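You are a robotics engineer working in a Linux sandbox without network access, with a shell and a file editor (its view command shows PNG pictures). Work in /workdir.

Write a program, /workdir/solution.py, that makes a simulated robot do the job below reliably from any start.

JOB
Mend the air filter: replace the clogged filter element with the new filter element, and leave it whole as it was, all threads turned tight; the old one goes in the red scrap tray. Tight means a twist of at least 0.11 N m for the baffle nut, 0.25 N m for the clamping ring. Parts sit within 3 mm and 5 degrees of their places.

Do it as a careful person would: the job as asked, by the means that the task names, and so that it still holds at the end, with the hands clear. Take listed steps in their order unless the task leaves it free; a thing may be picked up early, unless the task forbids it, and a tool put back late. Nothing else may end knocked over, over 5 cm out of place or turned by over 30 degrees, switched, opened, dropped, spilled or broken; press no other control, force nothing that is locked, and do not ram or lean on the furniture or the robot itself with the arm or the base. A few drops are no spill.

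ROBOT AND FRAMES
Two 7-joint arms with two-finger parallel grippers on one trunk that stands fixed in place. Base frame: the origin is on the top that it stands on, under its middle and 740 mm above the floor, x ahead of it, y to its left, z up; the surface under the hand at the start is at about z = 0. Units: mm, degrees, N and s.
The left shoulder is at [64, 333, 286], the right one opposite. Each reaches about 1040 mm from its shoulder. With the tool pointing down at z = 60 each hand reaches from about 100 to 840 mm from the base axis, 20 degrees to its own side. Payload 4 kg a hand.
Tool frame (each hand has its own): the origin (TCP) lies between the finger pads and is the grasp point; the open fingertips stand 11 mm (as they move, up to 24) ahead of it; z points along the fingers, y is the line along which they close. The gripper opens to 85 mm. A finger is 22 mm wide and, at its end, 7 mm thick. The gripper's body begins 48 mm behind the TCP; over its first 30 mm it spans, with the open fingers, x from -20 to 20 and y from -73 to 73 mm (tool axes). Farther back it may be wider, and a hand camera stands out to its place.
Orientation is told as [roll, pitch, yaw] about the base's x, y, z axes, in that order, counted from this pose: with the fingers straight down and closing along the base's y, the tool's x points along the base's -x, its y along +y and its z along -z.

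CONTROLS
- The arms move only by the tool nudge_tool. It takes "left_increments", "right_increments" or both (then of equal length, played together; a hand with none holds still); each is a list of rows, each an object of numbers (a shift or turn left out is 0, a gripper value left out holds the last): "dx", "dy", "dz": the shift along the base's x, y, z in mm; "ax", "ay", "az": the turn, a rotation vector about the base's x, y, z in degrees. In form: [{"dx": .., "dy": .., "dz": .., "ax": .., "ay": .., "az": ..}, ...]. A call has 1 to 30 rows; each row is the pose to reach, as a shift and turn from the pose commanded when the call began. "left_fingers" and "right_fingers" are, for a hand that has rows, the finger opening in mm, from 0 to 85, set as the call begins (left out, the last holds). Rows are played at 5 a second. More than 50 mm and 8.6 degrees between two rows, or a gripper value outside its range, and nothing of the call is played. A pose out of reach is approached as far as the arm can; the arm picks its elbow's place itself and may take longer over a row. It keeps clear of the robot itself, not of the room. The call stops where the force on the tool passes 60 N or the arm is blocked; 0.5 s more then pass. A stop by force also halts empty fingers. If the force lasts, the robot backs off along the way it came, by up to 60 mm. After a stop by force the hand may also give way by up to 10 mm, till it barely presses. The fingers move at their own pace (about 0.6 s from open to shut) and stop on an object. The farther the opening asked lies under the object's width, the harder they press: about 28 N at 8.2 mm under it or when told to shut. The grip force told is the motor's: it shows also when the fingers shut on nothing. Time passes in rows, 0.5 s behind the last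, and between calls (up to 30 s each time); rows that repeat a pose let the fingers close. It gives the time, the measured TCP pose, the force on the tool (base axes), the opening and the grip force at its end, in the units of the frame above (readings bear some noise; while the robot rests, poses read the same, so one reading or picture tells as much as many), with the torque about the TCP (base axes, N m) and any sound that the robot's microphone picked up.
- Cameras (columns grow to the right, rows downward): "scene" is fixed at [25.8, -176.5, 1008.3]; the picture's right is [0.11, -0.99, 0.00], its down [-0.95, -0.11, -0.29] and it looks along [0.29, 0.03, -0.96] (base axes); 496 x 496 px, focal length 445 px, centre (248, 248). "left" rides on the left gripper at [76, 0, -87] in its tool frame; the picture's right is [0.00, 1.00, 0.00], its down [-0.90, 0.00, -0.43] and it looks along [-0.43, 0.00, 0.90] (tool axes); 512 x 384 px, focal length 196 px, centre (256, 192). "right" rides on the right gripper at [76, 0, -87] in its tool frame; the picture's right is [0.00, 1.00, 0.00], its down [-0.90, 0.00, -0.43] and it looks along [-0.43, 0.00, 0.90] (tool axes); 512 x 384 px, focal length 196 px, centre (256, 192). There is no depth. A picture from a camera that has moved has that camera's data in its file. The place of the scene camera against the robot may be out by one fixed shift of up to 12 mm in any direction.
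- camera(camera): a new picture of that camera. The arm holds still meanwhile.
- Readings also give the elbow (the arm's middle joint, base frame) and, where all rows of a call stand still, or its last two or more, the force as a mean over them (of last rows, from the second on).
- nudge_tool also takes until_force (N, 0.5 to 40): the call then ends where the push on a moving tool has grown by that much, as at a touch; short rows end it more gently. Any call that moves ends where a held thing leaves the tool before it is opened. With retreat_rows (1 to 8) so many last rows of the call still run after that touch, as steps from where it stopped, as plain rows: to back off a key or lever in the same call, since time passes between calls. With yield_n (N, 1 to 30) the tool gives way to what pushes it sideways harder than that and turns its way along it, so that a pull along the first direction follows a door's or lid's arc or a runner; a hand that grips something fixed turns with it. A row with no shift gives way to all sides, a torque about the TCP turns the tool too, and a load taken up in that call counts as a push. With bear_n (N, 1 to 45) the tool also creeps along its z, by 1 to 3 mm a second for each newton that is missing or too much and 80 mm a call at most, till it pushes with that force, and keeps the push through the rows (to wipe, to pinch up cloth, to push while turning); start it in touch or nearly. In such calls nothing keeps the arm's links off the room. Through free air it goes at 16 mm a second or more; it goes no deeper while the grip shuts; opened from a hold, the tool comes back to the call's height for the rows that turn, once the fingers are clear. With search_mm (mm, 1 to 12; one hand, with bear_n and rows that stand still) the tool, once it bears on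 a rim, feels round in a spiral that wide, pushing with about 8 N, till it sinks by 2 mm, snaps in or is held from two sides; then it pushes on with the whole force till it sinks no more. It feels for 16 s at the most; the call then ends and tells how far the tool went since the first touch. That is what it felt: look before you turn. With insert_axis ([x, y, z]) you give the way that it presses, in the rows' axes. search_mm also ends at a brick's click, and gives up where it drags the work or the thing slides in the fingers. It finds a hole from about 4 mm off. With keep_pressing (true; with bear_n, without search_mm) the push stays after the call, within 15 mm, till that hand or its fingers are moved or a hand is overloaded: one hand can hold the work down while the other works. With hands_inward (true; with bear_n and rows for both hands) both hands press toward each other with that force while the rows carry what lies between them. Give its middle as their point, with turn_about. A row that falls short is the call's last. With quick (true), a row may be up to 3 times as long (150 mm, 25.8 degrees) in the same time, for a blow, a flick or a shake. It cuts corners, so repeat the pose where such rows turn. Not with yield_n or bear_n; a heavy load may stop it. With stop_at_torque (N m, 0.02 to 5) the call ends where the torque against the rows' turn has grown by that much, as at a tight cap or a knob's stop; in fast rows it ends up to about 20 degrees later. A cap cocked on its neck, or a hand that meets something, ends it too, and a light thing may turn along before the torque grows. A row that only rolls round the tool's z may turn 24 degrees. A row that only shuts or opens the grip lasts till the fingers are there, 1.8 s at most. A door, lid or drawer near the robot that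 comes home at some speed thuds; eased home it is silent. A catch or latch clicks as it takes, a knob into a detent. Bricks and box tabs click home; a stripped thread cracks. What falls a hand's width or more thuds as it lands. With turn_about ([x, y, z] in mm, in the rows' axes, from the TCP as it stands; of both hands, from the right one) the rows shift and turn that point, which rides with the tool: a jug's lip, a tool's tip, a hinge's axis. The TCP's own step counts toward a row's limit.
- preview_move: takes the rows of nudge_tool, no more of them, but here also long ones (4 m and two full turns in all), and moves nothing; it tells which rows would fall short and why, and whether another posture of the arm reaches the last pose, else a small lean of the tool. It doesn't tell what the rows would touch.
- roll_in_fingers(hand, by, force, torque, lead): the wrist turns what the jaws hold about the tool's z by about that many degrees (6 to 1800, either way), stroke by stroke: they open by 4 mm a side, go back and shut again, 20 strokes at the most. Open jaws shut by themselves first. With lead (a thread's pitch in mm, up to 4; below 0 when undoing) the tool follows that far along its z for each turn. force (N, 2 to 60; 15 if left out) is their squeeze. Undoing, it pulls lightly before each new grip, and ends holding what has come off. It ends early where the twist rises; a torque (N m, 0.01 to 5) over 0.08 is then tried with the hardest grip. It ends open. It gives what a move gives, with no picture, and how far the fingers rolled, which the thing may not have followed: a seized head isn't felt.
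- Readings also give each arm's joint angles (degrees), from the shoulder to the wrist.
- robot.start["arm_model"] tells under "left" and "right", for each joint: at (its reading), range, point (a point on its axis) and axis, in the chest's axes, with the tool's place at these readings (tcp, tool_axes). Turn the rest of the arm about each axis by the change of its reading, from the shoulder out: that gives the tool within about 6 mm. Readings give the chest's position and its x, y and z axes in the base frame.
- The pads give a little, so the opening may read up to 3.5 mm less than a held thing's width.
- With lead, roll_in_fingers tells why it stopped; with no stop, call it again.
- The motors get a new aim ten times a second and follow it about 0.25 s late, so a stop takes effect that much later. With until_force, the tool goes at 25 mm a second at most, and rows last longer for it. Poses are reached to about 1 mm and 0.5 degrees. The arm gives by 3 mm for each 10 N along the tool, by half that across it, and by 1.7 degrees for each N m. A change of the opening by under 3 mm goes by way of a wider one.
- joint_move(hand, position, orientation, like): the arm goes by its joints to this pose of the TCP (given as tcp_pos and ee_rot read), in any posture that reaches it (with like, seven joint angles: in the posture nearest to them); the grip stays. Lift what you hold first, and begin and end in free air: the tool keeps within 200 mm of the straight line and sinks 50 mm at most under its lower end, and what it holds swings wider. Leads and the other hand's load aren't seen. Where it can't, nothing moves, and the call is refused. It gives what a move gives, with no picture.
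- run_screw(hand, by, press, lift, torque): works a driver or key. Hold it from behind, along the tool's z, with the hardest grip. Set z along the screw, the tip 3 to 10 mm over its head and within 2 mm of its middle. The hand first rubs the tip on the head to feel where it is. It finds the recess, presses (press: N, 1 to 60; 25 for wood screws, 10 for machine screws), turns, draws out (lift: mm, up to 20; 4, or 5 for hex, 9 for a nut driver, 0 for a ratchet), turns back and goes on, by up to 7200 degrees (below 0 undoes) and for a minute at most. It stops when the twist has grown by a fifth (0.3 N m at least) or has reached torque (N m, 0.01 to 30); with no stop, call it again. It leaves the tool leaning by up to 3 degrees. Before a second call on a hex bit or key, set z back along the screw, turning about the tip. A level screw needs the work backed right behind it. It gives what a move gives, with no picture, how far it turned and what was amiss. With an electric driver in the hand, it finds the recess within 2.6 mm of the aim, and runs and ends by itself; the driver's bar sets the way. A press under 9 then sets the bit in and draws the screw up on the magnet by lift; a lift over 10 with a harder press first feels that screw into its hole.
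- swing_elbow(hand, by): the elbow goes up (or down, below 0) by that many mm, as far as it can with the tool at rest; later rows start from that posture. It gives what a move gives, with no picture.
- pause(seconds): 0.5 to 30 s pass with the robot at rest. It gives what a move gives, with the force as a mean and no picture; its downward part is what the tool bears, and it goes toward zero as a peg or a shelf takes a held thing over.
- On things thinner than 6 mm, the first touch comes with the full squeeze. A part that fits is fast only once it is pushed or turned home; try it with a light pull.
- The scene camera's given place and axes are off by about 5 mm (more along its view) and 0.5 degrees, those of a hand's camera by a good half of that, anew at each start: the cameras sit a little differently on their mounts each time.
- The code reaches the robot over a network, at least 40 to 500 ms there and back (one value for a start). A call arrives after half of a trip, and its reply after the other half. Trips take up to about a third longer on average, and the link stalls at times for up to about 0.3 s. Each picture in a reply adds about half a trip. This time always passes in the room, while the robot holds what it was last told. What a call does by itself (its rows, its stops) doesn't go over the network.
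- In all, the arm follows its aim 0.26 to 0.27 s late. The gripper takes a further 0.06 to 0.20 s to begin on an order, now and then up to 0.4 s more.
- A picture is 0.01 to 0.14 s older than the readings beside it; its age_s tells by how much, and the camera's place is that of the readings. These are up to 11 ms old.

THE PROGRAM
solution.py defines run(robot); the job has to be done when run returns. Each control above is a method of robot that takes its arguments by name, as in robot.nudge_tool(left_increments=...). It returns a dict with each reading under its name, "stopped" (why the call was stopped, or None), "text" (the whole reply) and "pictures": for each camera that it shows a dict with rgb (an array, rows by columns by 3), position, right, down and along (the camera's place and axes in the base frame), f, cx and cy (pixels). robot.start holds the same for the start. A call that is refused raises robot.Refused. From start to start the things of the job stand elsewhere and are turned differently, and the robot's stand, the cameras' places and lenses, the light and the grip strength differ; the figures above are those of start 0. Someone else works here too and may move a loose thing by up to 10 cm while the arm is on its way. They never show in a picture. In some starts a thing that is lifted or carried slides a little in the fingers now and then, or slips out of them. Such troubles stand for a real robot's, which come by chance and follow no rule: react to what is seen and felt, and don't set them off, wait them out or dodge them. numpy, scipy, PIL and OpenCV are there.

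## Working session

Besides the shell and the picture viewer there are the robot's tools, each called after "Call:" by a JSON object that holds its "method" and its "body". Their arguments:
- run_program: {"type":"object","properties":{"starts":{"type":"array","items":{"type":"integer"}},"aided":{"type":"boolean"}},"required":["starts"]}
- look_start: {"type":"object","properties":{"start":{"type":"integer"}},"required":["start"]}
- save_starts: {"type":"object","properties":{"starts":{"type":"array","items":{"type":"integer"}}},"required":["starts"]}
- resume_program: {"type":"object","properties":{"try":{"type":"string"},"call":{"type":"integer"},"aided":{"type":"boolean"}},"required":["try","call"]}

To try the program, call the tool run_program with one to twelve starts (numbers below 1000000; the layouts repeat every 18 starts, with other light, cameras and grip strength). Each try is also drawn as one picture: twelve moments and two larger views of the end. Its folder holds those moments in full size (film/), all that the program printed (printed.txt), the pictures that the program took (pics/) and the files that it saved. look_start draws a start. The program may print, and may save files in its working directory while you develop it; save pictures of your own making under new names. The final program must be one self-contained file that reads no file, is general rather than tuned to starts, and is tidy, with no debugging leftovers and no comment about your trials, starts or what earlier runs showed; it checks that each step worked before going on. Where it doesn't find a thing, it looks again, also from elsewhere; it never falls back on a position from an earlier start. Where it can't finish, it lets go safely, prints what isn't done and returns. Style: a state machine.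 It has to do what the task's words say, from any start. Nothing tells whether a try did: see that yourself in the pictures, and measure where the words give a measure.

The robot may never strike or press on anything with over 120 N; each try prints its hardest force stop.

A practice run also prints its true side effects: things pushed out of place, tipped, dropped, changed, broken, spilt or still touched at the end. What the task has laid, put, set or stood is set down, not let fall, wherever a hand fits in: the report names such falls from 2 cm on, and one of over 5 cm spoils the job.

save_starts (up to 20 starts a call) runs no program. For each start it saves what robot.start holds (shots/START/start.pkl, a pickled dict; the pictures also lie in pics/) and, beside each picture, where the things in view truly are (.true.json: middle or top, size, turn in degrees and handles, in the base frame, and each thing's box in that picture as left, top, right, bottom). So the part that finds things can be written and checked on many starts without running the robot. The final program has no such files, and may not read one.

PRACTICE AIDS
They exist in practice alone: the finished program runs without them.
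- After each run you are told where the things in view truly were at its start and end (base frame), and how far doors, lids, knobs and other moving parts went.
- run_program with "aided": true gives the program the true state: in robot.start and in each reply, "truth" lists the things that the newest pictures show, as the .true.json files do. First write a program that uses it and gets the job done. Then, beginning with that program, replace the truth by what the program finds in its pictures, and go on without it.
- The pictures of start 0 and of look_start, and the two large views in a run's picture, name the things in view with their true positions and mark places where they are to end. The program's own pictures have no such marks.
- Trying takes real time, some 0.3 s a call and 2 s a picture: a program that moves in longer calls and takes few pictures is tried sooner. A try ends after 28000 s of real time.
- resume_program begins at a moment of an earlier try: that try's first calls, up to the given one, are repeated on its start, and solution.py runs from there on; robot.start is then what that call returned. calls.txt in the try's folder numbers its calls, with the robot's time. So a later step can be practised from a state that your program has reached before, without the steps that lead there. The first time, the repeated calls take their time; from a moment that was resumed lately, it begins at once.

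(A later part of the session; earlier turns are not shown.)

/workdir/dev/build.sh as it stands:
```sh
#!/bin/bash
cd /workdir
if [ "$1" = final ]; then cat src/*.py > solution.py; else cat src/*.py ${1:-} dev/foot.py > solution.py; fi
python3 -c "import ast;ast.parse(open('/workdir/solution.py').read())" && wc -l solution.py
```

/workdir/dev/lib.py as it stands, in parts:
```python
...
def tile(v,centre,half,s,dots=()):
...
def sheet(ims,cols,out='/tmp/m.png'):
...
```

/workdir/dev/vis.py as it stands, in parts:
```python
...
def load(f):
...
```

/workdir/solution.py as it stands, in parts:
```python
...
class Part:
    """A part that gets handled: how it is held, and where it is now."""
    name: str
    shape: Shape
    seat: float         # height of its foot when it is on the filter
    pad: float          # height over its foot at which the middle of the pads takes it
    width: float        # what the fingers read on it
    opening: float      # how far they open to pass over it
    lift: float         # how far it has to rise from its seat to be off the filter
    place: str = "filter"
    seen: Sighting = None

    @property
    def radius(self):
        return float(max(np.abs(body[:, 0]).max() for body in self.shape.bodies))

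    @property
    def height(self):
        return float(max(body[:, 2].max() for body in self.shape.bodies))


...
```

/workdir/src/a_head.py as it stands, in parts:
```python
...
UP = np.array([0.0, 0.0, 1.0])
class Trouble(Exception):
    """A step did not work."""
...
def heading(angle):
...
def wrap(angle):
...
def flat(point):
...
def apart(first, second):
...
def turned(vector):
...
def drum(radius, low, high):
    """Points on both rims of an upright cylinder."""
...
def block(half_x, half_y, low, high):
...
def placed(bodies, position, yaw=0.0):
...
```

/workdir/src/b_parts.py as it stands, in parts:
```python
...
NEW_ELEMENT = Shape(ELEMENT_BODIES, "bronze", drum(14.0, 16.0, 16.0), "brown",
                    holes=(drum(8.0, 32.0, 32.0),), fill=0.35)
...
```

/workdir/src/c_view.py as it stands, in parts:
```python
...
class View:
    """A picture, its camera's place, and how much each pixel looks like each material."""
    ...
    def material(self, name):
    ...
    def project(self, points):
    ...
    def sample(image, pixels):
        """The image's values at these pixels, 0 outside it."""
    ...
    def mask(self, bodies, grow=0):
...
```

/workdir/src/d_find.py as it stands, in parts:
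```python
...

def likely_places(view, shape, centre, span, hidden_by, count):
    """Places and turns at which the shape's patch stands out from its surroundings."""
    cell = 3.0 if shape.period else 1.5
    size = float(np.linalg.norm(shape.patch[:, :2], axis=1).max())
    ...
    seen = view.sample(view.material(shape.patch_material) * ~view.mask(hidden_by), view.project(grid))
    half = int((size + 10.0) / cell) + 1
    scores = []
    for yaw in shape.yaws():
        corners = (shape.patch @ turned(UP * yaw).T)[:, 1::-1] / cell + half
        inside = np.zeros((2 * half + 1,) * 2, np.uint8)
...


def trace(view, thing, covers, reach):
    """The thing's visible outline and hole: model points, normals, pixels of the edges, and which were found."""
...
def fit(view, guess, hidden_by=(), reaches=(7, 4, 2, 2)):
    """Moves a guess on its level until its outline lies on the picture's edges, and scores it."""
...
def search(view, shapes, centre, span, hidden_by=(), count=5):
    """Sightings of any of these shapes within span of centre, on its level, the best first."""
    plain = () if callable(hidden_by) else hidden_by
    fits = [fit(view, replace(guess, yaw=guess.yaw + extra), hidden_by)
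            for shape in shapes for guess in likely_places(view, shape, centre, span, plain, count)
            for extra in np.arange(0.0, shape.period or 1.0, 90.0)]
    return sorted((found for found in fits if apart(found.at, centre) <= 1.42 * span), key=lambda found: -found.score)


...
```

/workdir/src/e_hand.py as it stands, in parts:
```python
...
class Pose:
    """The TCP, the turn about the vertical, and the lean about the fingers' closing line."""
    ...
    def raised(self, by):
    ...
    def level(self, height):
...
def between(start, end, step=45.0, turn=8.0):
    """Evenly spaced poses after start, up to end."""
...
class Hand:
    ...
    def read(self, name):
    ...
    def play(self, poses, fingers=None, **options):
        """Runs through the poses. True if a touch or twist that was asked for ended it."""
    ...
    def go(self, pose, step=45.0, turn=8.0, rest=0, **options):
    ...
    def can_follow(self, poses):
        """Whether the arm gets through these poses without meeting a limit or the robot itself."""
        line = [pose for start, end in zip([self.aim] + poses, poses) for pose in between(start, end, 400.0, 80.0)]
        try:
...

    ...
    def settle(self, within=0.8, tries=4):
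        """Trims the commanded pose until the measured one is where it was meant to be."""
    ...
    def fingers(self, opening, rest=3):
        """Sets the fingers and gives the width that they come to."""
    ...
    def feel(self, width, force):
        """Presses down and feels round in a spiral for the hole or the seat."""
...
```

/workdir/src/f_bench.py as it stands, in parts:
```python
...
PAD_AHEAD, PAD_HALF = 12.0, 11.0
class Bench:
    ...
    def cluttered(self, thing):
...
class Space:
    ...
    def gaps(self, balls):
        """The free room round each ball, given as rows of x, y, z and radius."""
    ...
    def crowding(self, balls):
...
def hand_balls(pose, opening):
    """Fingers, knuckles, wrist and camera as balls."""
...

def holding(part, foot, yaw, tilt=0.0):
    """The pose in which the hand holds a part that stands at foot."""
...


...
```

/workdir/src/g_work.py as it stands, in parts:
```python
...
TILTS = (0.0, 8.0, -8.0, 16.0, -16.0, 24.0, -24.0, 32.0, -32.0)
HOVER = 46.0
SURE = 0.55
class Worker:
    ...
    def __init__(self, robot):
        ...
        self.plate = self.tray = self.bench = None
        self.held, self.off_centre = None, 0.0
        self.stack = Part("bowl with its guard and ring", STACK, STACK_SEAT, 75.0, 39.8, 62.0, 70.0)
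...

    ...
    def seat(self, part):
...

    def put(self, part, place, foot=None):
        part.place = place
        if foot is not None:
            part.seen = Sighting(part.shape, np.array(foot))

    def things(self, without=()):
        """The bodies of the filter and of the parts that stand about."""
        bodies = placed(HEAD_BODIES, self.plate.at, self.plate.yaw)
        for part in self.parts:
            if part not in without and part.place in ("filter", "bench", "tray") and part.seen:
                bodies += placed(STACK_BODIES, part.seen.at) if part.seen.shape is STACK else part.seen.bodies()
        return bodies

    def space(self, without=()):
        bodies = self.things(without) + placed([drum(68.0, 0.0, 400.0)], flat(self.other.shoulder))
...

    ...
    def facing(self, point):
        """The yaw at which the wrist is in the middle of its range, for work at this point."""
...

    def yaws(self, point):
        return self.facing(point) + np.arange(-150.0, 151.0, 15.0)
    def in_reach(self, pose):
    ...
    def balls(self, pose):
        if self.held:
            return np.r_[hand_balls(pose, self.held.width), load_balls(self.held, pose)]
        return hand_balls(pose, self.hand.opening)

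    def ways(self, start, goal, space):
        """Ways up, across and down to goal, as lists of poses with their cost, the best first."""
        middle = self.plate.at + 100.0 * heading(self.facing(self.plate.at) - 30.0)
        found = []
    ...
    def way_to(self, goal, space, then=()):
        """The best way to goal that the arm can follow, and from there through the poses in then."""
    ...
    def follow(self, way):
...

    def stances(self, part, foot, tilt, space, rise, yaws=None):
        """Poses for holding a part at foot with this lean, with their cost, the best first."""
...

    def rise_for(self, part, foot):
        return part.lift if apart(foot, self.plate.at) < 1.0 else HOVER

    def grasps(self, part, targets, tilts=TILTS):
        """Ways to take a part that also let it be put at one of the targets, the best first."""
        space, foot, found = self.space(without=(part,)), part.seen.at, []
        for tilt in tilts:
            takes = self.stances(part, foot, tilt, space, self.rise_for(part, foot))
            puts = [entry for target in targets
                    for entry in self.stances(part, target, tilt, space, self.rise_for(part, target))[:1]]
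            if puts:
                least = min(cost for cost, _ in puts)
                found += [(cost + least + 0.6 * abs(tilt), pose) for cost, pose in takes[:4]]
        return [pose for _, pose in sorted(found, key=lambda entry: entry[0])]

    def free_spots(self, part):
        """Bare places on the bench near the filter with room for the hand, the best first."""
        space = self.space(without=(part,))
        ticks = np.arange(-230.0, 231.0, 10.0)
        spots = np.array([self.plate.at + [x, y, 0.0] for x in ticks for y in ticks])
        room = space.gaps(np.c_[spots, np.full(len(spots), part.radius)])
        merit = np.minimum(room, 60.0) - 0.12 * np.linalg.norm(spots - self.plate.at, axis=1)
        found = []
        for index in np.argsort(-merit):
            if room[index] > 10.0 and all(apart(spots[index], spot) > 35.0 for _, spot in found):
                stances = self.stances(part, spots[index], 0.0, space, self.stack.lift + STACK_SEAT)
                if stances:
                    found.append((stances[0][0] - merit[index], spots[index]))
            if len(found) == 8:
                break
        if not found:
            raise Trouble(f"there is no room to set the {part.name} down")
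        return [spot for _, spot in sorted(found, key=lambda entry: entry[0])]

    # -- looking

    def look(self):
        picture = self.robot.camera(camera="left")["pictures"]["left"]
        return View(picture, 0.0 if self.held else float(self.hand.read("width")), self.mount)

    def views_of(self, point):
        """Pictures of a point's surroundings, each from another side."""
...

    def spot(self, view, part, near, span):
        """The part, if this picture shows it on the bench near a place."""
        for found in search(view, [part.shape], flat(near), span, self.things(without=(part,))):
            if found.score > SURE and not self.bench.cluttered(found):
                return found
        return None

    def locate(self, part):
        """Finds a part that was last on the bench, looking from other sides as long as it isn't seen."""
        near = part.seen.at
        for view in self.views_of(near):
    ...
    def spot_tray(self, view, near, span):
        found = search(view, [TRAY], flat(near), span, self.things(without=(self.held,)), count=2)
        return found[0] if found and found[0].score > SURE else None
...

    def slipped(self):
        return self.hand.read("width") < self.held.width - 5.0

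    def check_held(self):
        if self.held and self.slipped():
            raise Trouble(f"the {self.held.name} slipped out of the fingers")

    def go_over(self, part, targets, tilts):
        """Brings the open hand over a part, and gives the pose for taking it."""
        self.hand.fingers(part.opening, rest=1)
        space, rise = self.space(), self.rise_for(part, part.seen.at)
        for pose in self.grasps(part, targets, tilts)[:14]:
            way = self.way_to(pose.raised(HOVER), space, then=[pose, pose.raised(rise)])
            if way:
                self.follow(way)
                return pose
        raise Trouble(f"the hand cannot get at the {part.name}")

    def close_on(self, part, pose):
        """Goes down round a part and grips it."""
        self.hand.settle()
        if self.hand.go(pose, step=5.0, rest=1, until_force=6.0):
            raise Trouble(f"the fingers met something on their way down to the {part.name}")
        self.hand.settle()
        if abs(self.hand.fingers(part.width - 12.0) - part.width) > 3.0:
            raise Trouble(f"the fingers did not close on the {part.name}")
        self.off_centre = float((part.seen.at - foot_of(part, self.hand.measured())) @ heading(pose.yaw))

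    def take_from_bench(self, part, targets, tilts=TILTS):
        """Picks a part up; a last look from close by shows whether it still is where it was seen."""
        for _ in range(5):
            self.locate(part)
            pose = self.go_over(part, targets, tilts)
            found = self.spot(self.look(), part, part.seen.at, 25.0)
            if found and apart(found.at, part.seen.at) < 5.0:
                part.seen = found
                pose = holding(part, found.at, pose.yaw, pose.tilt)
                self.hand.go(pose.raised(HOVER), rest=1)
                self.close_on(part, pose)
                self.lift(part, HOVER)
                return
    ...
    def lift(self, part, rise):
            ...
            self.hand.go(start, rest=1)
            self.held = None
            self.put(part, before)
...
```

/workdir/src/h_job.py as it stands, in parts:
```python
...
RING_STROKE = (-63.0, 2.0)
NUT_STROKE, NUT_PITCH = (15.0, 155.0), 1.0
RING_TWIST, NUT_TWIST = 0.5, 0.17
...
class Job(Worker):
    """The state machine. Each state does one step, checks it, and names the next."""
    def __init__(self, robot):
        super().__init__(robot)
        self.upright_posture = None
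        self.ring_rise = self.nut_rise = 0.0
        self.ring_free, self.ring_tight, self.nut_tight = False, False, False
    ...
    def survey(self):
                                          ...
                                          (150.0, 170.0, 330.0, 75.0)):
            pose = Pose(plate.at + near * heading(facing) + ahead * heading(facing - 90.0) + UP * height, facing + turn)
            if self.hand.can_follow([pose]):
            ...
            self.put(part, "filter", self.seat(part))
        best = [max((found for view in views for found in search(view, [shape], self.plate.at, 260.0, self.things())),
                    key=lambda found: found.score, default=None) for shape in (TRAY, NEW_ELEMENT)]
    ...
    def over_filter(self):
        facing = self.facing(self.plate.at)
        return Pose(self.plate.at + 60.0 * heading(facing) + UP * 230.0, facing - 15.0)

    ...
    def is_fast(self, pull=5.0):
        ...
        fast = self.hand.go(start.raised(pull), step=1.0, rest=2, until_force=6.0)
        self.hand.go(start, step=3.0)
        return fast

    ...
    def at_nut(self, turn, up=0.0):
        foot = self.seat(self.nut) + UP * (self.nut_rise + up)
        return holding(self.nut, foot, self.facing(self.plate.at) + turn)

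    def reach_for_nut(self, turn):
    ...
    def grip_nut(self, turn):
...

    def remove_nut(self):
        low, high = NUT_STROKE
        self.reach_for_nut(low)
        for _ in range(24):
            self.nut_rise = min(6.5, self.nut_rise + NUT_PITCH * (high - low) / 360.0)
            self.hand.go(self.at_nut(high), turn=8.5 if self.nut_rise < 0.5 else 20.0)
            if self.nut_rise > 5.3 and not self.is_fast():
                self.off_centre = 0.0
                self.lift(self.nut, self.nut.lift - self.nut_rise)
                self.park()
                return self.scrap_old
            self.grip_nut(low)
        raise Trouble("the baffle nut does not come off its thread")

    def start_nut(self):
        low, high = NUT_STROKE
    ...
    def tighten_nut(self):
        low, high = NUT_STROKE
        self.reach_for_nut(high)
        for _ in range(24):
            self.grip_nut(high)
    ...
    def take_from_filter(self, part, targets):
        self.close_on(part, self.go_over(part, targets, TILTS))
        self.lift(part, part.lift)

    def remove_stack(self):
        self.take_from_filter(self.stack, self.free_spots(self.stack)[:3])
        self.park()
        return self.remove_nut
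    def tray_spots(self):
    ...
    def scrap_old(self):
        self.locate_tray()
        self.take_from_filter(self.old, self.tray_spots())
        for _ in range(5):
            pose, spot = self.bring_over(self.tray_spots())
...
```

View /tmp/m.png

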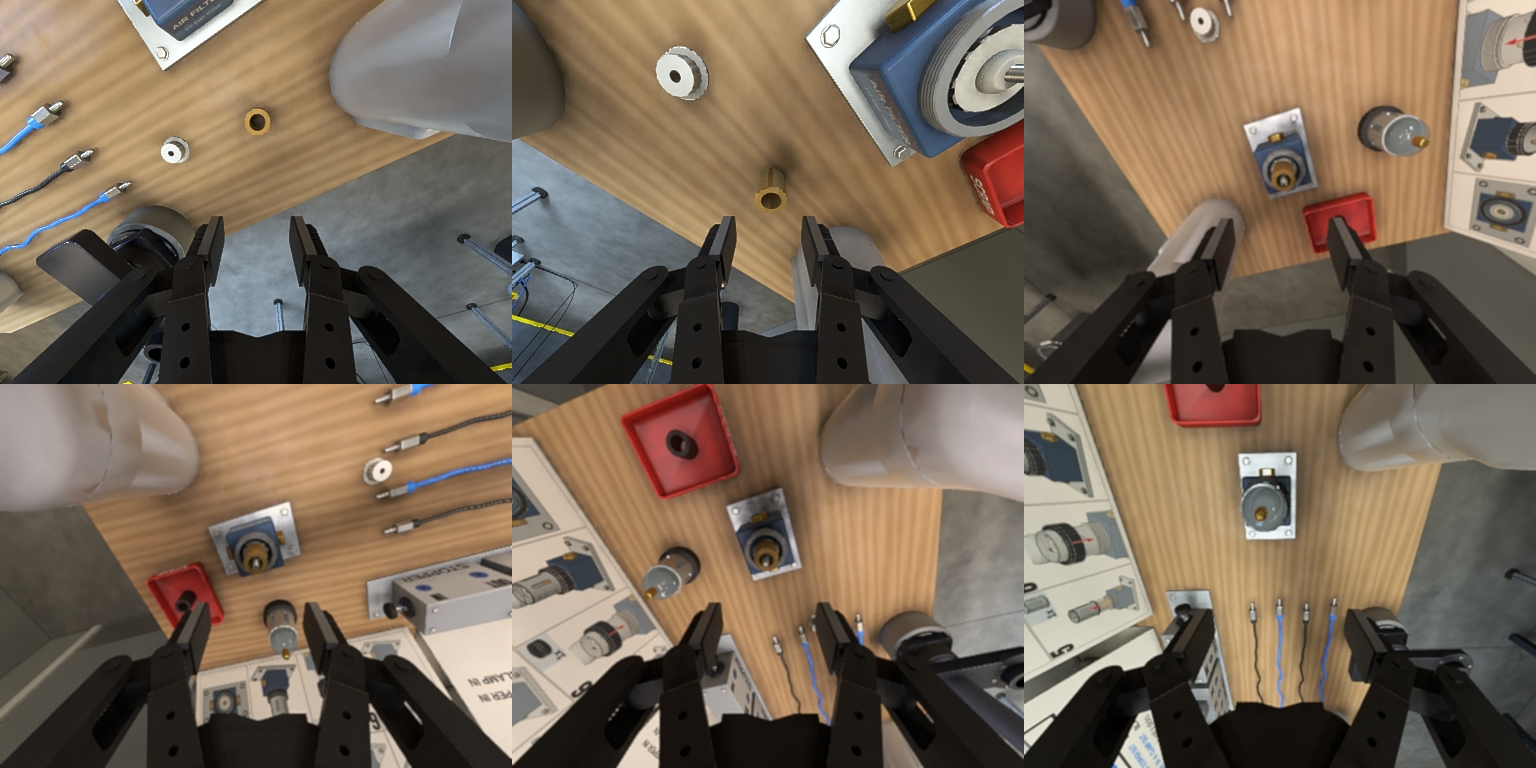

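```bash
cd /workdir; cat >> dev/lib.py <<'EOF'

import zlib,io
class _U(pickle.Unpickler):
    def persistent_load(self,k): return None if k=='robot' else globals()[k]
def job_of(run,name='undo_ring'):
    return _U(io.BytesIO(zlib.decompress(open(sorted(glob.glob(f'/workdir/runs/{run}/state_*_{name}.pkl'))[0],'rb').read()))).load()
def pics(run): return sorted(glob.glob(f'/workdir/runs/{run}/pics/*_left.png'))
def overlay(v,th,half=30,s=6,covers=()):
    pts,nr,px,fd=trace(v,th,covers,2)
    return tile(v,v.project(th.at+UP*10),half,s,[(v.project(pts),'cyan'),(px[fd],'red')])
EOF
cat > /tmp/t1.py <<'EOF'
exec(open('/workdir/dev/lib.py').read())
j=job_of('021_start10','recover'); fs=pics('021_start10')
v=View(vis.load(fs[-3]),44.0,j.mount); print(j.new.seen.at, j.mount)
for f in search(v,[NEW_ELEMENT],flat(j.new.seen.at),25.0,j.things(without=(j.new,))): print(f.at,f.score)
f=fit(v,j.new.seen); print(f.at,f.score)
ims=[overlay(v,f)]
c=v.project(f.at+UP*10)
for m in ('bronze','brown','depth'):
    w=View(vis.load(fs[-3]),44.0,j.mount); w.rgb=np.repeat(np.clip(v.shares[m],0,1)[...,None]*255,3,2); ims.append(tile(w,c,30,6))
sheet(ims,4)
EOF
python3 /tmp/t1.py
```

```text
[  73.13 -200.76    0.  ] [-0.76 -1.49  1.46  0.18 -0.05 -0.03]
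[  65.31 -209.17    0.  ] 0.0
[  73.19 -200.98    0.  ] 0.6747152909421359
```

View /tmp/m.png

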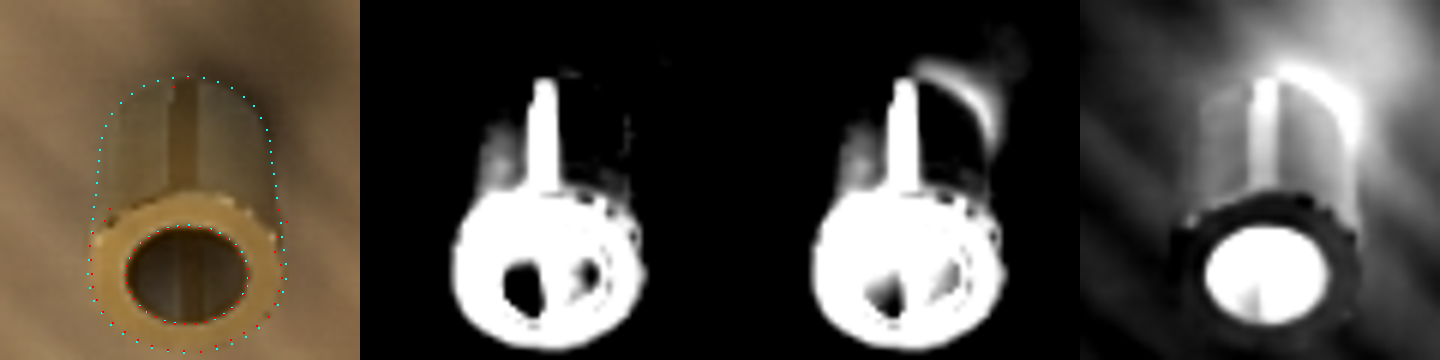

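```bash
cd /workdir; cp -r src /tmp/src_021; cat > dev/ed.py <<'EOF'
def sub(p,a,b,cnt=1):
    p='/workdir/src/'+p; s=open(p).read(); assert a in s,(p,a); open(p,'w').write(s.replace(a,b,cnt))
def cut(p,a,b,new=''):
    p='/workdir/src/'+p; s=open(p).read(); i=s.index(a); j=s.index(b,i) if b else len(s); open(p,'w').write(s[:i]+new+s[j:])
EOF
cat > src/b_parts.py <<'EOF'
# ---------------------------------------------------------------- the parts

@dataclass(frozen=True, eq=False)
class Shape:
    """How a thing looks in one way of resting: convex bodies about the point under its middle."""
    bodies: list
    material: str
    patches: tuple          # flat patches to search for, each with its material
    period: float = 0.0     # the turn after which it looks the same; 0 if it is round
    holes: tuple = ()
    fill: float = 0.75      # how much of it shows the material
    lean: float = 0.0       # of its axis from upright, toward its own x
    foot: tuple = (0.0, 0.0, 0.0)

    def yaws(self):
        return np.arange(0.0, min(self.period, 180.0), 15.0) if self.period else [0.0]

    def tipped(self, lean, period):
        """The same thing fallen over."""
        rotation, points = turned([0.0, lean, 0.0]), np.vstack(self.bodies)
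        middle = rotation @ UP * points[:, 2].max() / 2.0
        foot = -np.array([middle[0], 0.0, (points @ rotation.T)[:, 2].min()])
        bodies = [body @ rotation.T + foot for body in self.bodies]
        patch = np.vstack(bodies) * [1.0, 1.0, 0.0] + UP * (foot + middle)[2]
        return replace(self, bodies=bodies, patches=((patch, self.material),), period=period,
                       holes=() if period else self.holes, lean=lean, foot=tuple(foot))


STACK_BODIES = [drum(30.0, 0.0, 19.0), drum(22.5, 19.0, 64.0), np.r_[drum(20.0, 64.0, 74.0), drum(13.0, 74.0, 86.0)],
                drum(4.7, 87.0, 100.0)]
HEAD_BODIES = [block(40.0, 60.0, 0.0, 9.0), block(31.0, 31.0, 6.0, 56.0), block(11.0, 41.0, 20.0, 44.0),
               drum(26.0, 56.0, 70.0), drum(3.0, 70.0, 110.0)]
STACK_SEAT, ELEMENT_SEAT, NUT_SEAT = 60.0, 64.0, 96.0

TRAY_WALLS = [block(2.0, 45.0, 0.0, 25.0) + [side * 53.0, 0.0, 0.0] for side in (-1, 1)] + \
             [block(55.0, 2.0, 0.0, 25.0) + [0.0, side * 43.0, 0.0] for side in (-1, 1)]
TRAY_FLOOR = 4.0

PLATE = Shape([block(40.0, 60.0, 6.0, 6.0)], "grey", ((block(40.0, 60.0, 6.0, 6.0), "grey"),), 180.0)
TRAY = Shape([block(54.0, 44.0, 0.0, 25.0)], "red", ((block(55.0, 45.0, 18.0, 18.0), "red"),), 180.0)
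STACK = Shape(STACK_BODIES, "foreign", ((drum(5.5, 94.0, 94.0), "bronze"),))
NIPPLE = Shape(STACK_BODIES[3:], "bronze", STACK.patches)
NUT = Shape([drum(15.5, 0.0, 4.0), drum(11.4, 4.0, 20.0)], "grey", ((drum(14.5, 8.0, 8.0), "grey"),),
            holes=(drum(3.2, 20.0, 20.0),))
NEW_ELEMENT = Shape([drum(13.0, 0.0, 32.0)], "bronze",
                    ((drum(13.0, 32.0, 32.0), "bronze"), (drum(14.0, 16.0, 16.0), "brown")),
                    holes=(drum(8.0, 32.0, 32.0),), fill=0.35)
OLD_ELEMENT = Shape([drum(13.0, 0.0, 32.0)], "sooty", ((drum(14.0, 16.0, 16.0), "sooty"),))

FALLEN = {STACK: (STACK.tipped(99.0, 360.0),),
          NUT: (NUT.tipped(180.0, 0.0), NUT.tipped(104.0, 360.0)),
          NEW_ELEMENT: (NEW_ELEMENT.tipped(90.0, 180.0),),
          OLD_ELEMENT: (OLD_ELEMENT.tipped(90.0, 180.0),)}


@dataclass
class Sighting:
    shape: Shape
    at: np.ndarray
    yaw: float = 0.0
    score: float = 0.0

    def bodies(self):
        return placed(self.shape.bodies, self.at, self.yaw)

    def axis(self):
        return turned(UP * self.yaw) @ turned([0.0, self.shape.lean, 0.0]) @ UP

    def foot(self):
        return self.at + turned(UP * self.yaw) @ self.shape.foot


@dataclass(eq=False)
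class Part:
    """A part that gets handled: how it is held, and where it is now."""
    name: str
    shape: Shape
    seat: float         # height of its foot when it is on the filter
    pad: float          # how far from its foot the middle of the pads takes it
    width: float        # what the fingers read on it
    opening: float      # how far they open to pass over it
    lift: float         # how far it has to rise from its seat to be off the filter
    place: str = "filter"
    seen: Sighting = None

    @property
    def radius(self):
        return float(np.vstack(self.shape.bodies)[:, 0].max())

    @property
    def height(self):
        return float(np.vstack(self.shape.bodies)[:, 2].max())


EOF
python3 - <<'EOF'
exec(open('/workdir/dev/ed.py').read())
cut('d_find.py','def likely_places','    half = int','''def likely_places(view, shape, patch, material, centre, span, hidden_by, count):
    """Places and turns at which a patch of the shape stands out from its surroundings."""
    size = float(np.linalg.norm(patch[:, :2], axis=1).max())
    cell = 3.0 if size > 40.0 else 1.5
    ticks = np.arange(-span - size, span + size + cell, cell)
    grid = np.stack(np.broadcast_arrays(ticks[:, None], ticks, patch[0, 2]), axis=-1) + centre
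    seen = view.sample(view.material(material) * ~view.mask(hidden_by), view.project(grid))
''')
sub('d_find.py','corners = (shape.patch @','corners = (patch @')
cut('d_find.py','    fits = [fit(view','    return sorted(','''    fits = [fit(view, replace(guess, yaw=guess.yaw + extra), hidden_by)
            for shape in shapes for patch in shape.patches
            for guess in likely_places(view, shape, *patch, centre, span, plain, count)
            for extra in np.arange(0.0, shape.period or 1.0, 90.0)]
''')
cut('e_hand.py','        line = [pose for start, end in zip([self.aim] + poses, poses) for pose in between(start, end, 400','        try:','''        for scale in (1.0, 1.5, 2.2, 3.3, 5.0):
            line = [pose for pair in zip([self.aim] + poses, poses) for pose in between(*pair, 60 * scale, 15 * scale)]
            if len(line) <= 30:
                break
''')
cut('f_bench.py','def holding(',None,'''def overhang(lean):
    """How far a pad's corner stands out from its middle when the pad leans."""
    return PAD_HALF * (abs(math.cos(math.radians(lean))) + abs(math.sin(math.radians(lean))))


def gripping(part, seen, yaw, tilt=0.0):
    """The pose in which the pads take a part that rests as seen."""
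    along = Pose(seen.at, yaw, tilt).axes()[:, 2]
    across = math.degrees(math.acos(np.clip(-along @ seen.axis(), -1.0, 1.0)))
    pads = seen.foot() + seen.axis() * (part.pad - PAD_HALF + overhang(across))
    pads[2] = max(pads[2], seen.at[2] + overhang(tilt) + 2.0)
    return Pose(pads - PAD_AHEAD * along, yaw, tilt)


class Hold:
    """A part as it lies in the fingers, in the tool's frame."""

    def __init__(self, part, pose, width):
        self.part, self.width = part, width
        ends = [part.seen.foot() + share * part.height * part.seen.axis() for share in (0.5, 0.0, 1.0)]
        points = (np.vstack([ends] + [body[::6] for body in part.seen.bodies()]) - pose.at) @ pose.axes()
        self.points = points - [0.0, points[0, 1], 0.0]

    def over(self, spot, yaw, tilt):
        """The pose in which the part, or else the fingertips, just come down on a spot."""
        axes = Pose(spot, yaw, tilt).axes()
        points = self.points @ axes.T
        lowest = min(points[:, 2].min(), PAD_AHEAD * axes[2, 2] - overhang(tilt))
        return Pose(spot - flat(points[0]) - UP * lowest, yaw, tilt)

    def balls(self, pose):
        """The hand and the part, with room for the part to slide down."""
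        points = self.points @ pose.axes().T + pose.at - 5.0 * UP
        return np.r_[hand_balls(pose, self.width), np.c_[points, np.zeros(len(points))]]


''')
p='g_work.py'
sub(p,'self.held, self.off_centre = None, 0.0','self.held = None')
cut(p,'    def put(self','    def space(','''    def put(self, part, place, foot=None):
        part.place = place
        if foot is not None:
            part.seen = Sighting(part.shape, np.array(foot))

    def things(self, without=()):
        """The bodies of the filter and of the parts that stand about."""
        bodies = placed(HEAD_BODIES, self.plate.at, self.plate.yaw)
        for part in self.parts:
            if part not in without and part.place in ("filter", "bench", "tray") and part.seen:
                bodies += part.seen.bodies()
        return bodies

''')
cut(p,'        if self.held:\n            return np.r_[hand_balls','\n    def ways','''        return self.held.balls(pose) if self.held else hand_balls(pose, self.hand.opening)
''')
sub(p,'''    def yaws(self''','''    def beside(self, point):
        """The point, moved off the other arm's shoulder until a hand has room to turn over it."""
        away = flat(point - self.other.shoulder)
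        return point + away * max(0.0, 195.0 / np.linalg.norm(away) - 1.0)

    def yaws(self''')
sub(p,'middle = self.plate.at + 100.0 * heading(self.facing(self.plate.at) - 30.0)','middle = self.beside(self.plate.at + 100.0 * heading(self.facing(self.plate.at) - 30.0))')
cut(p,'    def stances(','    # -- looking','''    def rise_for(self, part, foot):
        return part.lift if apart(foot, self.plate.at) < 5.0 else HOVER

    def ranked(self, poses, part, space, rise):
        """Those of the poses at a part that are in reach, with their cost, the best first."""
        found = []
        for pose in poses:
            if self.in_reach(pose) and self.in_reach(pose.raised(rise)):
                cost = sum(space.crowding(hand_balls(pose.raised(up), part.opening)) for up in (0.0, rise))
                found.append((cost + 0.015 * abs(pose.yaw - self.hand.aim.yaw), pose))
        return sorted(found, key=lambda entry: entry[0])

    def takes(self, part, tilt, space):
        """Poses for taking a part with this lean of the hand; one that lies is taken across its axis."""
        seen, yaws = part.seen, self.yaws(part.seen.at)
        if seen.shape.period:
            yaws = [yaw for yaw in wrap(seen.yaw) + np.arange(-360.0, 361.0, 180.0) if yaws[0] - 8 < yaw < yaws[-1] + 8]
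        return self.ranked([gripping(part, seen, yaw, tilt) for yaw in yaws], part, space, self.rise_for(part, seen.at))

    def puts(self, hold, targets, tilt, space, yaws=None):
        """Poses for leaving a held part, each with its cost and its target, the best first."""
        found = []
        for rank, target in enumerate(targets):
            poses = [hold.over(target, yaw, tilt) for yaw in (self.yaws(target) if yaws is None else yaws)]
            found += [(cost + 4.0 * rank, pose, target) for cost, pose in
                      self.ranked(poses, hold.part, space, self.rise_for(hold.part, target))[:4]]
        return sorted(found, key=lambda entry: entry[0])

    def grasps(self, part, targets, tilts=TILTS):
        """Poses for taking a part that also let it be put at one of the targets, the best first."""
        space, found = self.space(without=(part,)), []
        for tilt in tilts:
            takes = self.takes(part, tilt, space)[:4]
            puts = takes and self.puts(Hold(part, takes[0][1], part.width), targets, tilt, space)
            if puts:
                found += [(cost + puts[0][0] + 0.6 * abs(tilt), pose) for cost, pose in takes]
        return [pose for _, pose in sorted(found, key=lambda entry: entry[0])]

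    def free_spots(self, part):
        """Bare places on the bench near the filter with room for the hand, the best first."""
        space = self.space(without=(part,))
        ticks = np.arange(-230.0, 231.0, 10.0)
        spots = np.array([self.plate.at + [x, y, 0.0] for x in ticks for y in ticks])
        room = space.gaps(np.c_[spots, np.full(len(spots), part.radius)])
        merit = np.minimum(room, 60.0) - 0.12 * np.linalg.norm(spots - self.plate.at, axis=1)
        found = []
        for index in np.argsort(-merit):
            spot = spots[index]
            if room[index] > 10.0 and all(apart(spot, other) > 35.0 for _, other in found):
                poses = [gripping(part, Sighting(part.shape, spot), yaw) for yaw in self.yaws(spot)]
                found += [(cost - merit[index], spot) for cost, _ in self.ranked(poses, part, space, 130.0)[:1]]
            if len(found) == 8:
                break
        if not found:
            raise Trouble(f"there is no room to set the {part.name} down")
        return [spot for _, spot in sorted(found, key=lambda entry: entry[0])]

''')
cut(p,'    def spot(self','    def locate(self','''    def spot(self, view, part, near, span):
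        """The part, if this picture shows it standing on the bench near a place."""
        others = self.things(without=(part,))
        guess = fit(view, Sighting(part.shape, flat(near)), others)
        for found in sorted([guess] + search(view, [part.shape], flat(near), span, others), key=lambda f: -f.score):
            if found.score > SURE and not self.bench.cluttered(found):
                return found
        return None

''')
sub(p,'self.things(without=(self.held,))','self.things()')
cut(p,'    def slipped(self)',None,'''    def slipped(self):
        return self.hand.read("width") < min(self.held.width, self.held.part.width) - 5.0

    def check_held(self):
        if self.held and self.slipped():
            raise Trouble(f"the {self.held.part.name} slipped out of the fingers")

    def go_over(self, part, poses):
        """Brings the open hand over a part, and gives the first of the poses that the arm can take."""
        self.hand.fingers(part.opening, rest=1)
        space, rise = self.space(), self.rise_for(part, part.seen.at)
        for pose in poses[:14]:
            way = self.way_to(pose.raised(HOVER), space, then=[pose, pose.raised(rise)])
            if way:
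                self.follow(way)
                return pose
        raise Trouble(f"the hand cannot get at the {part.name}")

    def close_on(self, part, pose):
        """Goes down round a part and grips it."""
        self.hand.settle()
        if self.hand.go(pose, step=5.0, rest=1, until_force=6.0):
            raise Trouble(f"the fingers met something on their way down to the {part.name}")
        self.hand.settle()
        widest = 2.0 * part.radius if part.seen.shape.lean else part.width
        if not part.width - 3.0 < self.hand.fingers(part.width - 12.0) < widest + 3.0:
            raise Trouble(f"the fingers did not close on the {part.name}")

    def take_from_bench(self, part, targets, tilts=TILTS):
        """Picks a part up; a last look from close by shows whether it still is where it was seen."""
        for _ in range(5):
            self.locate(part)
            pose = self.go_over(part, self.grasps(part, targets, tilts))
            found = self.spot(self.look(), part, part.seen.at, 25.0)
            if found and apart(found.at, part.seen.at) < 5.0:
                part.seen = found
                pose = gripping(part, found, pose.yaw, pose.tilt)
                self.hand.go(pose.raised(HOVER), rest=1)
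                self.close_on(part, pose)
                if not self.lift(part, HOVER):
                    raise Trouble(f"the {part.name} does not come away from the bench")
                return
            part.seen = self.spot(self.look(), part, part.seen.at, 130.0) or part.seen
        raise Trouble(f"the {part.name} does not stay where it is seen")

    def lift(self, part, rise):
        """Raises a gripped part, gently at first. False if it holds fast."""
        start, before = self.hand.aim, part.place
        self.held = Hold(part, replace(start, at=self.hand.read("tcp_pos")), float(self.hand.read("width")))
        self.put(part, "hand")
        if self.hand.go(start.raised(10.0), step=2.0, until_force=9.0):
            self.held = None
            self.put(part, before)
            self.hand.go(start, step=3.0)
            return False
        self.hand.go(start.raised(rise), step=10.0, rest=1)
        self.check_held()
        return True

    def bring_over(self, targets, yaws=None, tilt=None):
        """Carries the held part to above the first target that suits, and gives the pose for leaving it."""
        part, space = self.held.part, self.space()
        for _, pose, target in self.puts(self.held, targets, self.hand.aim.tilt if tilt is None else tilt, space,
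                                         yaws)[:14]:
            way = self.way_to(pose.raised(self.rise_for(part, target)), space, then=[pose])
            if way:
                self.follow(way)
                return pose, target
        raise Trouble(f"the arm finds no way to carry the {part.name}")

    def lower(self, pose, early=14.0):
        """Lowers the held part until it bears, and tells how far over the pose that was."""
        self.hand.settle()
        if not self.hand.go(pose.raised(early), step=5.0, until_force=4.0):
            if not self.hand.go(pose.raised(-8.0), step=1.5, until_force=3.0):
                raise Trouble(f"nothing bears the {self.held.part.name}")
        self.check_held()
        return float(self.hand.read("tcp_pos")[2] - pose.at[2])

    def seat_held(self, pose, early):
        """Lowers the held part on to the filter, feeling for its seat if it bears too soon."""
        if self.lower(pose, early) > 2.5:
            self.hand.feel(3.0, 6.0)
            self.check_held()
        if self.hand.read("tcp_pos")[2] - pose.at[2] > early - 3.0 or apart(self.hand.aim.at, pose.at) > 6.0:
            raise Trouble(f"the {self.held.part.name} does not go down to its seat")

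    def let_go(self, place, foot):
        part, self.held = self.held.part, None
        self.put(part, place, foot)
        self.hand.fingers(part.opening)
        self.hand.go(self.hand.aim.raised(HOVER), step=10.0, rest=2)

    def park(self):
        """Sets the held part down on a bare place of the bench, and sees that it stands."""
        part = self.held.part
        spots = self.free_spots(part)
        while spots:
            pose, spot = self.bring_over(spots)
            if self.lower(pose) < 13.0:
                self.let_go("bench", spot)
                if not self.spot(self.look(), part, spot, 25.0):
                    self.locate(part)
                return
            self.hand.go(pose.raised(HOVER + 25.0), step=10.0)
            spots = [other for other in spots if apart(other, spot) > 50.0]
        raise Trouble(f"there is no room to set the {part.name} down")


''')
p='h_job.py'
sub(p,'pose = Pose(plate.at + near * heading(facing) + ahead * heading(facing - 90.0) + UP * height, facing + turn)','''point = self.beside(plate.at + near * heading(facing) + ahead * heading(facing - 90.0))
            pose = Pose(point + UP * height, facing + turn)''')
sub(p,'Pose(self.plate.at + 60.0 * heading(facing) + UP * 230.0','Pose(self.beside(self.plate.at + 60.0 * heading(facing)) + UP * 230.0')
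sub(p,'''        self.hand.go(start, step=3.0)
        return fast''','''        self.hand.go(start.raised(0.0 if fast else 1.5), step=3.0)
        return fast''')
sub(p,'''        foot = self.seat(self.nut) + UP * (self.nut_rise + up)
        return holding(self.nut, foot, self.facing(self.plate.at) + turn)
''','''        seen = Sighting(NUT, self.seat(self.nut) + UP * (self.nut_rise + up))
        return gripping(self.nut, seen, self.facing(self.plate.at) + turn)

    def nut_stroke(self):
        """The longest stroke on the nut for which the arm has room."""
        for low, high in NUT_STROKES:
            if self.way_to(self.at_nut(low, HOVER), self.space(), then=[self.at_nut(low), self.at_nut(high)]):
                return low, high
        raise Trouble("the hand has no room to turn the baffle nut")
''')
sub(p,'NUT_STROKE, NUT_PITCH = (15.0, 155.0), 1.0','NUT_STROKES, NUT_PITCH = ((15.0, 155.0), (25.0, 135.0), (40.0, 120.0)), 1.0')
cut(p,'    def remove_nut','    def start_nut','''    def remove_nut(self):
        low, high = self.stroke = self.nut_stroke()
        self.reach_for_nut(low)
        for _ in range(int(3200.0 / (high - low))):
            self.nut_rise = min(6.5, self.nut_rise + NUT_PITCH * (high - low) / 360.0)
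            self.hand.go(self.at_nut(high), turn=8.5 if self.nut_rise < 0.5 else 20.0, rest=1)
            self.put(self.nut, "filter", self.seat(self.nut) + UP * self.nut_rise)
            if self.nut_rise > 5.3 and self.lift(self.nut, self.nut.lift - self.nut_rise):
                self.park()
                return self.scrap_old
            self.grip_nut(low)
        raise Trouble("the baffle nut does not come off its thread")

''')
sub(p,'low, high = NUT_STROKE\n','low, high = self.stroke\n',5)
sub(p,'''        self.reach_for_nut(high)
        for _ in range(24):''','''        self.reach_for_nut(high)
        for _ in range(int(3200.0 / (high - low))):''')
sub(p,'self.upright_posture = None\n        self.ring_rise','self.upright_posture = self.stroke = None\n        self.ring_rise')
sub(p,'''        self.close_on(part, self.go_over(part, targets, TILTS))
        self.lift(part, part.lift)
''','''        self.close_on(part, self.go_over(part, self.grasps(part, targets)))
        return self.lift(part, part.lift)
''')
sub(p,'''        self.take_from_filter(self.stack, self.free_spots(self.stack)[:3])
''','''        if not self.take_from_filter(self.stack, self.free_spots(self.stack)[:3]):
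            self.ring_free = False
            raise Trouble("the ring still holds the bowl")
''')
sub(p,'''        self.take_from_filter(self.old, self.tray_spots())
''','''        if not self.take_from_filter(self.old, self.tray_spots()):
            raise Trouble("the clogged element does not come away")
''')
EOF
cat > /tmp/t1.py <<'EOF'
exec(open('/workdir/dev/lib.py').read())
import re,time
# scores of standing parts in the hand pictures of the batch
for run in ('021_start2','021_start7','021_start9','021_start14','021_start10'):
    j=job_of(run,'scrap_old'); 
    logs=[l for l in open(f'/workdir/runs/{run}/log.txt') if ' PIC' in l and 'sight_filter' not in l]
    fs=pics(run)[1:]; out=[]
    for l,f in zip(logs,fs):
        if 'park' in l or 'take_from_bench' in l:
            v=View(vis.load(f),44.0,j.mount)
            r=[(max([fit(v,Sighting(p.shape,flat(p.seen.at)),j.things(without=(p,))).score]+[s.score for s in search(v,[p.shape],flat(p.seen.at),25.0,j.things(without=(p,)))])) for p in (j.stack,j.nut,j.new)]
            out.append(l.split()[0]+':'+'/'.join(f'{x*100:.0f}' for x in r))
    print(run,*out)
EOF
python3 /tmp/t1.py
```

```text
021_start2 108:87/0/0 179:0/89/0 206:0/0/90 228:0/88/0 299:89/0/0
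021_start7 105:83/0/0 173:0/89/82 210:0/84/95 232:0/91/0 301:84/0/0
021_start9 109:87/0/0 179:0/91/82 206:0/81/95 226:0/84/0 294:85/0/0
021_start14 109:84/0/0 180:0/86/84 206:0/73/85 229:0/86/0 299:82/0/0
021_start10 107:84/25/75 175:0/90/77 206:0/84/66 207:0/84/66 214:0/81/66 215:0/82/64 222:0/84/66 223:0/84/65 230:0/84/65 231:0/84/65 238:0/84/67 239:0/83/68
```

```bash
cd /workdir; cat > dev/x3.py <<'EOF'
import random, pickle
NAMES={'bowl with its guard and ring':'filter bowl','baffle nut':'baffle nut','clogged element':'clogged filter element','new element':'new filter element'}
def recover(self):
    if self.stack.place=='filter' and not self.ring_free and self.upright_posture is None and self.bench:
        self.hand.fingers(62.0); self.hand.go(self.hand.aim.level(230.0)); return self.undo_ring
    self.look(); return None
Job.recover = recover
def scrap_old(self):
    rnd=random.Random(float(self.robot.start['left_tcp_pos'][0])); truth={}; data=[]
    def shot(part,kind):
        r=self.robot.camera(camera='left')
        for t in r['truth']: truth[t['name']]=t
        data.append(dict(pic=r['pictures']['left'],opening=float(self.hand.read('width')),mount=self.mount,truth=r['truth'],part=part.name,kind=kind))
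    for part in (self.old,self.nut,self.new,self.stack):
        try:
            if part is self.old: targets=self.tray_spots(); self.take_from_filter(part,targets)
            else: targets=[self.seat(part)]; self.take_from_bench(part,targets)
        except Trouble as t:
            note('skip',t); self.held=None; self.hand.fingers(60.0); self.hand.go(self.hand.aim.level(200.0)); continue
        follow=self.follow
        def dropping(way):
            corners=[self.hand.aim]+way
            line=[pose for pair in zip(corners,corners[1:]) for pose in between(*pair,30.0)]
            k=rnd.randrange(1,max(2,len(line)-2))
            self.hand.play(line[:k]); note('drop',part.name,'at',self.hand.aim.at.round())
            self.hand.play(line[k:k+4]+[line[k:k+4][-1]]*8,fingers=part.width+14)
        self.follow=dropping
        try: self.bring_over(targets)
        except Trouble as t: note('t',t)
        self.follow=follow; self.held=None; self.put(part,'lost')
        self.hand.fingers(60.0); self.hand.go(self.hand.aim.level(max(190.0,self.hand.aim.at[2])))
        near=flat(self.hand.aim.at); truth.pop(NAMES[part.name],None); n=0
        look=self.look; self.look=lambda: shot(part,'far')
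        for _ in self.views_of(near):
            n+=1
            if NAMES[part.name] in truth or n==4: break
        if NAMES[part.name] in truth:
            t=truth[NAMES[part.name]]; note('landed',t['name'],t['centre'],t['yaw'],t['tilt'], *[(truth[k]['centre'],truth[k]['tilt']) for k in ('bowl guard','clamping ring') if part is self.stack and k in truth])
            n=0; self.look=lambda: shot(part,'near')
            for _ in self.views_of(flat(t['centre'])):
                n+=1
                if n==3: break
            if t['centre'][2]>0 and part is not self.stack:
                pose=Pose(np.array(t['centre'])+UP*70,self.hand.aim.yaw)
                way=self.way_to(pose,self.space())
                if way and self.space().crowding(hand_balls(pose,44.0))<12: self.hand.fingers(44.0); self.follow(way); shot(part,'hover')
        else: note('landed nowhere',part.name)
        self.look=look
        pickle.dump(data,open('drops.pkl','wb'))
    return None
Job.scrap_old=scrap_old
EOF
dev/build.sh dev/x3.py
```

```text
1416 solution.py
```

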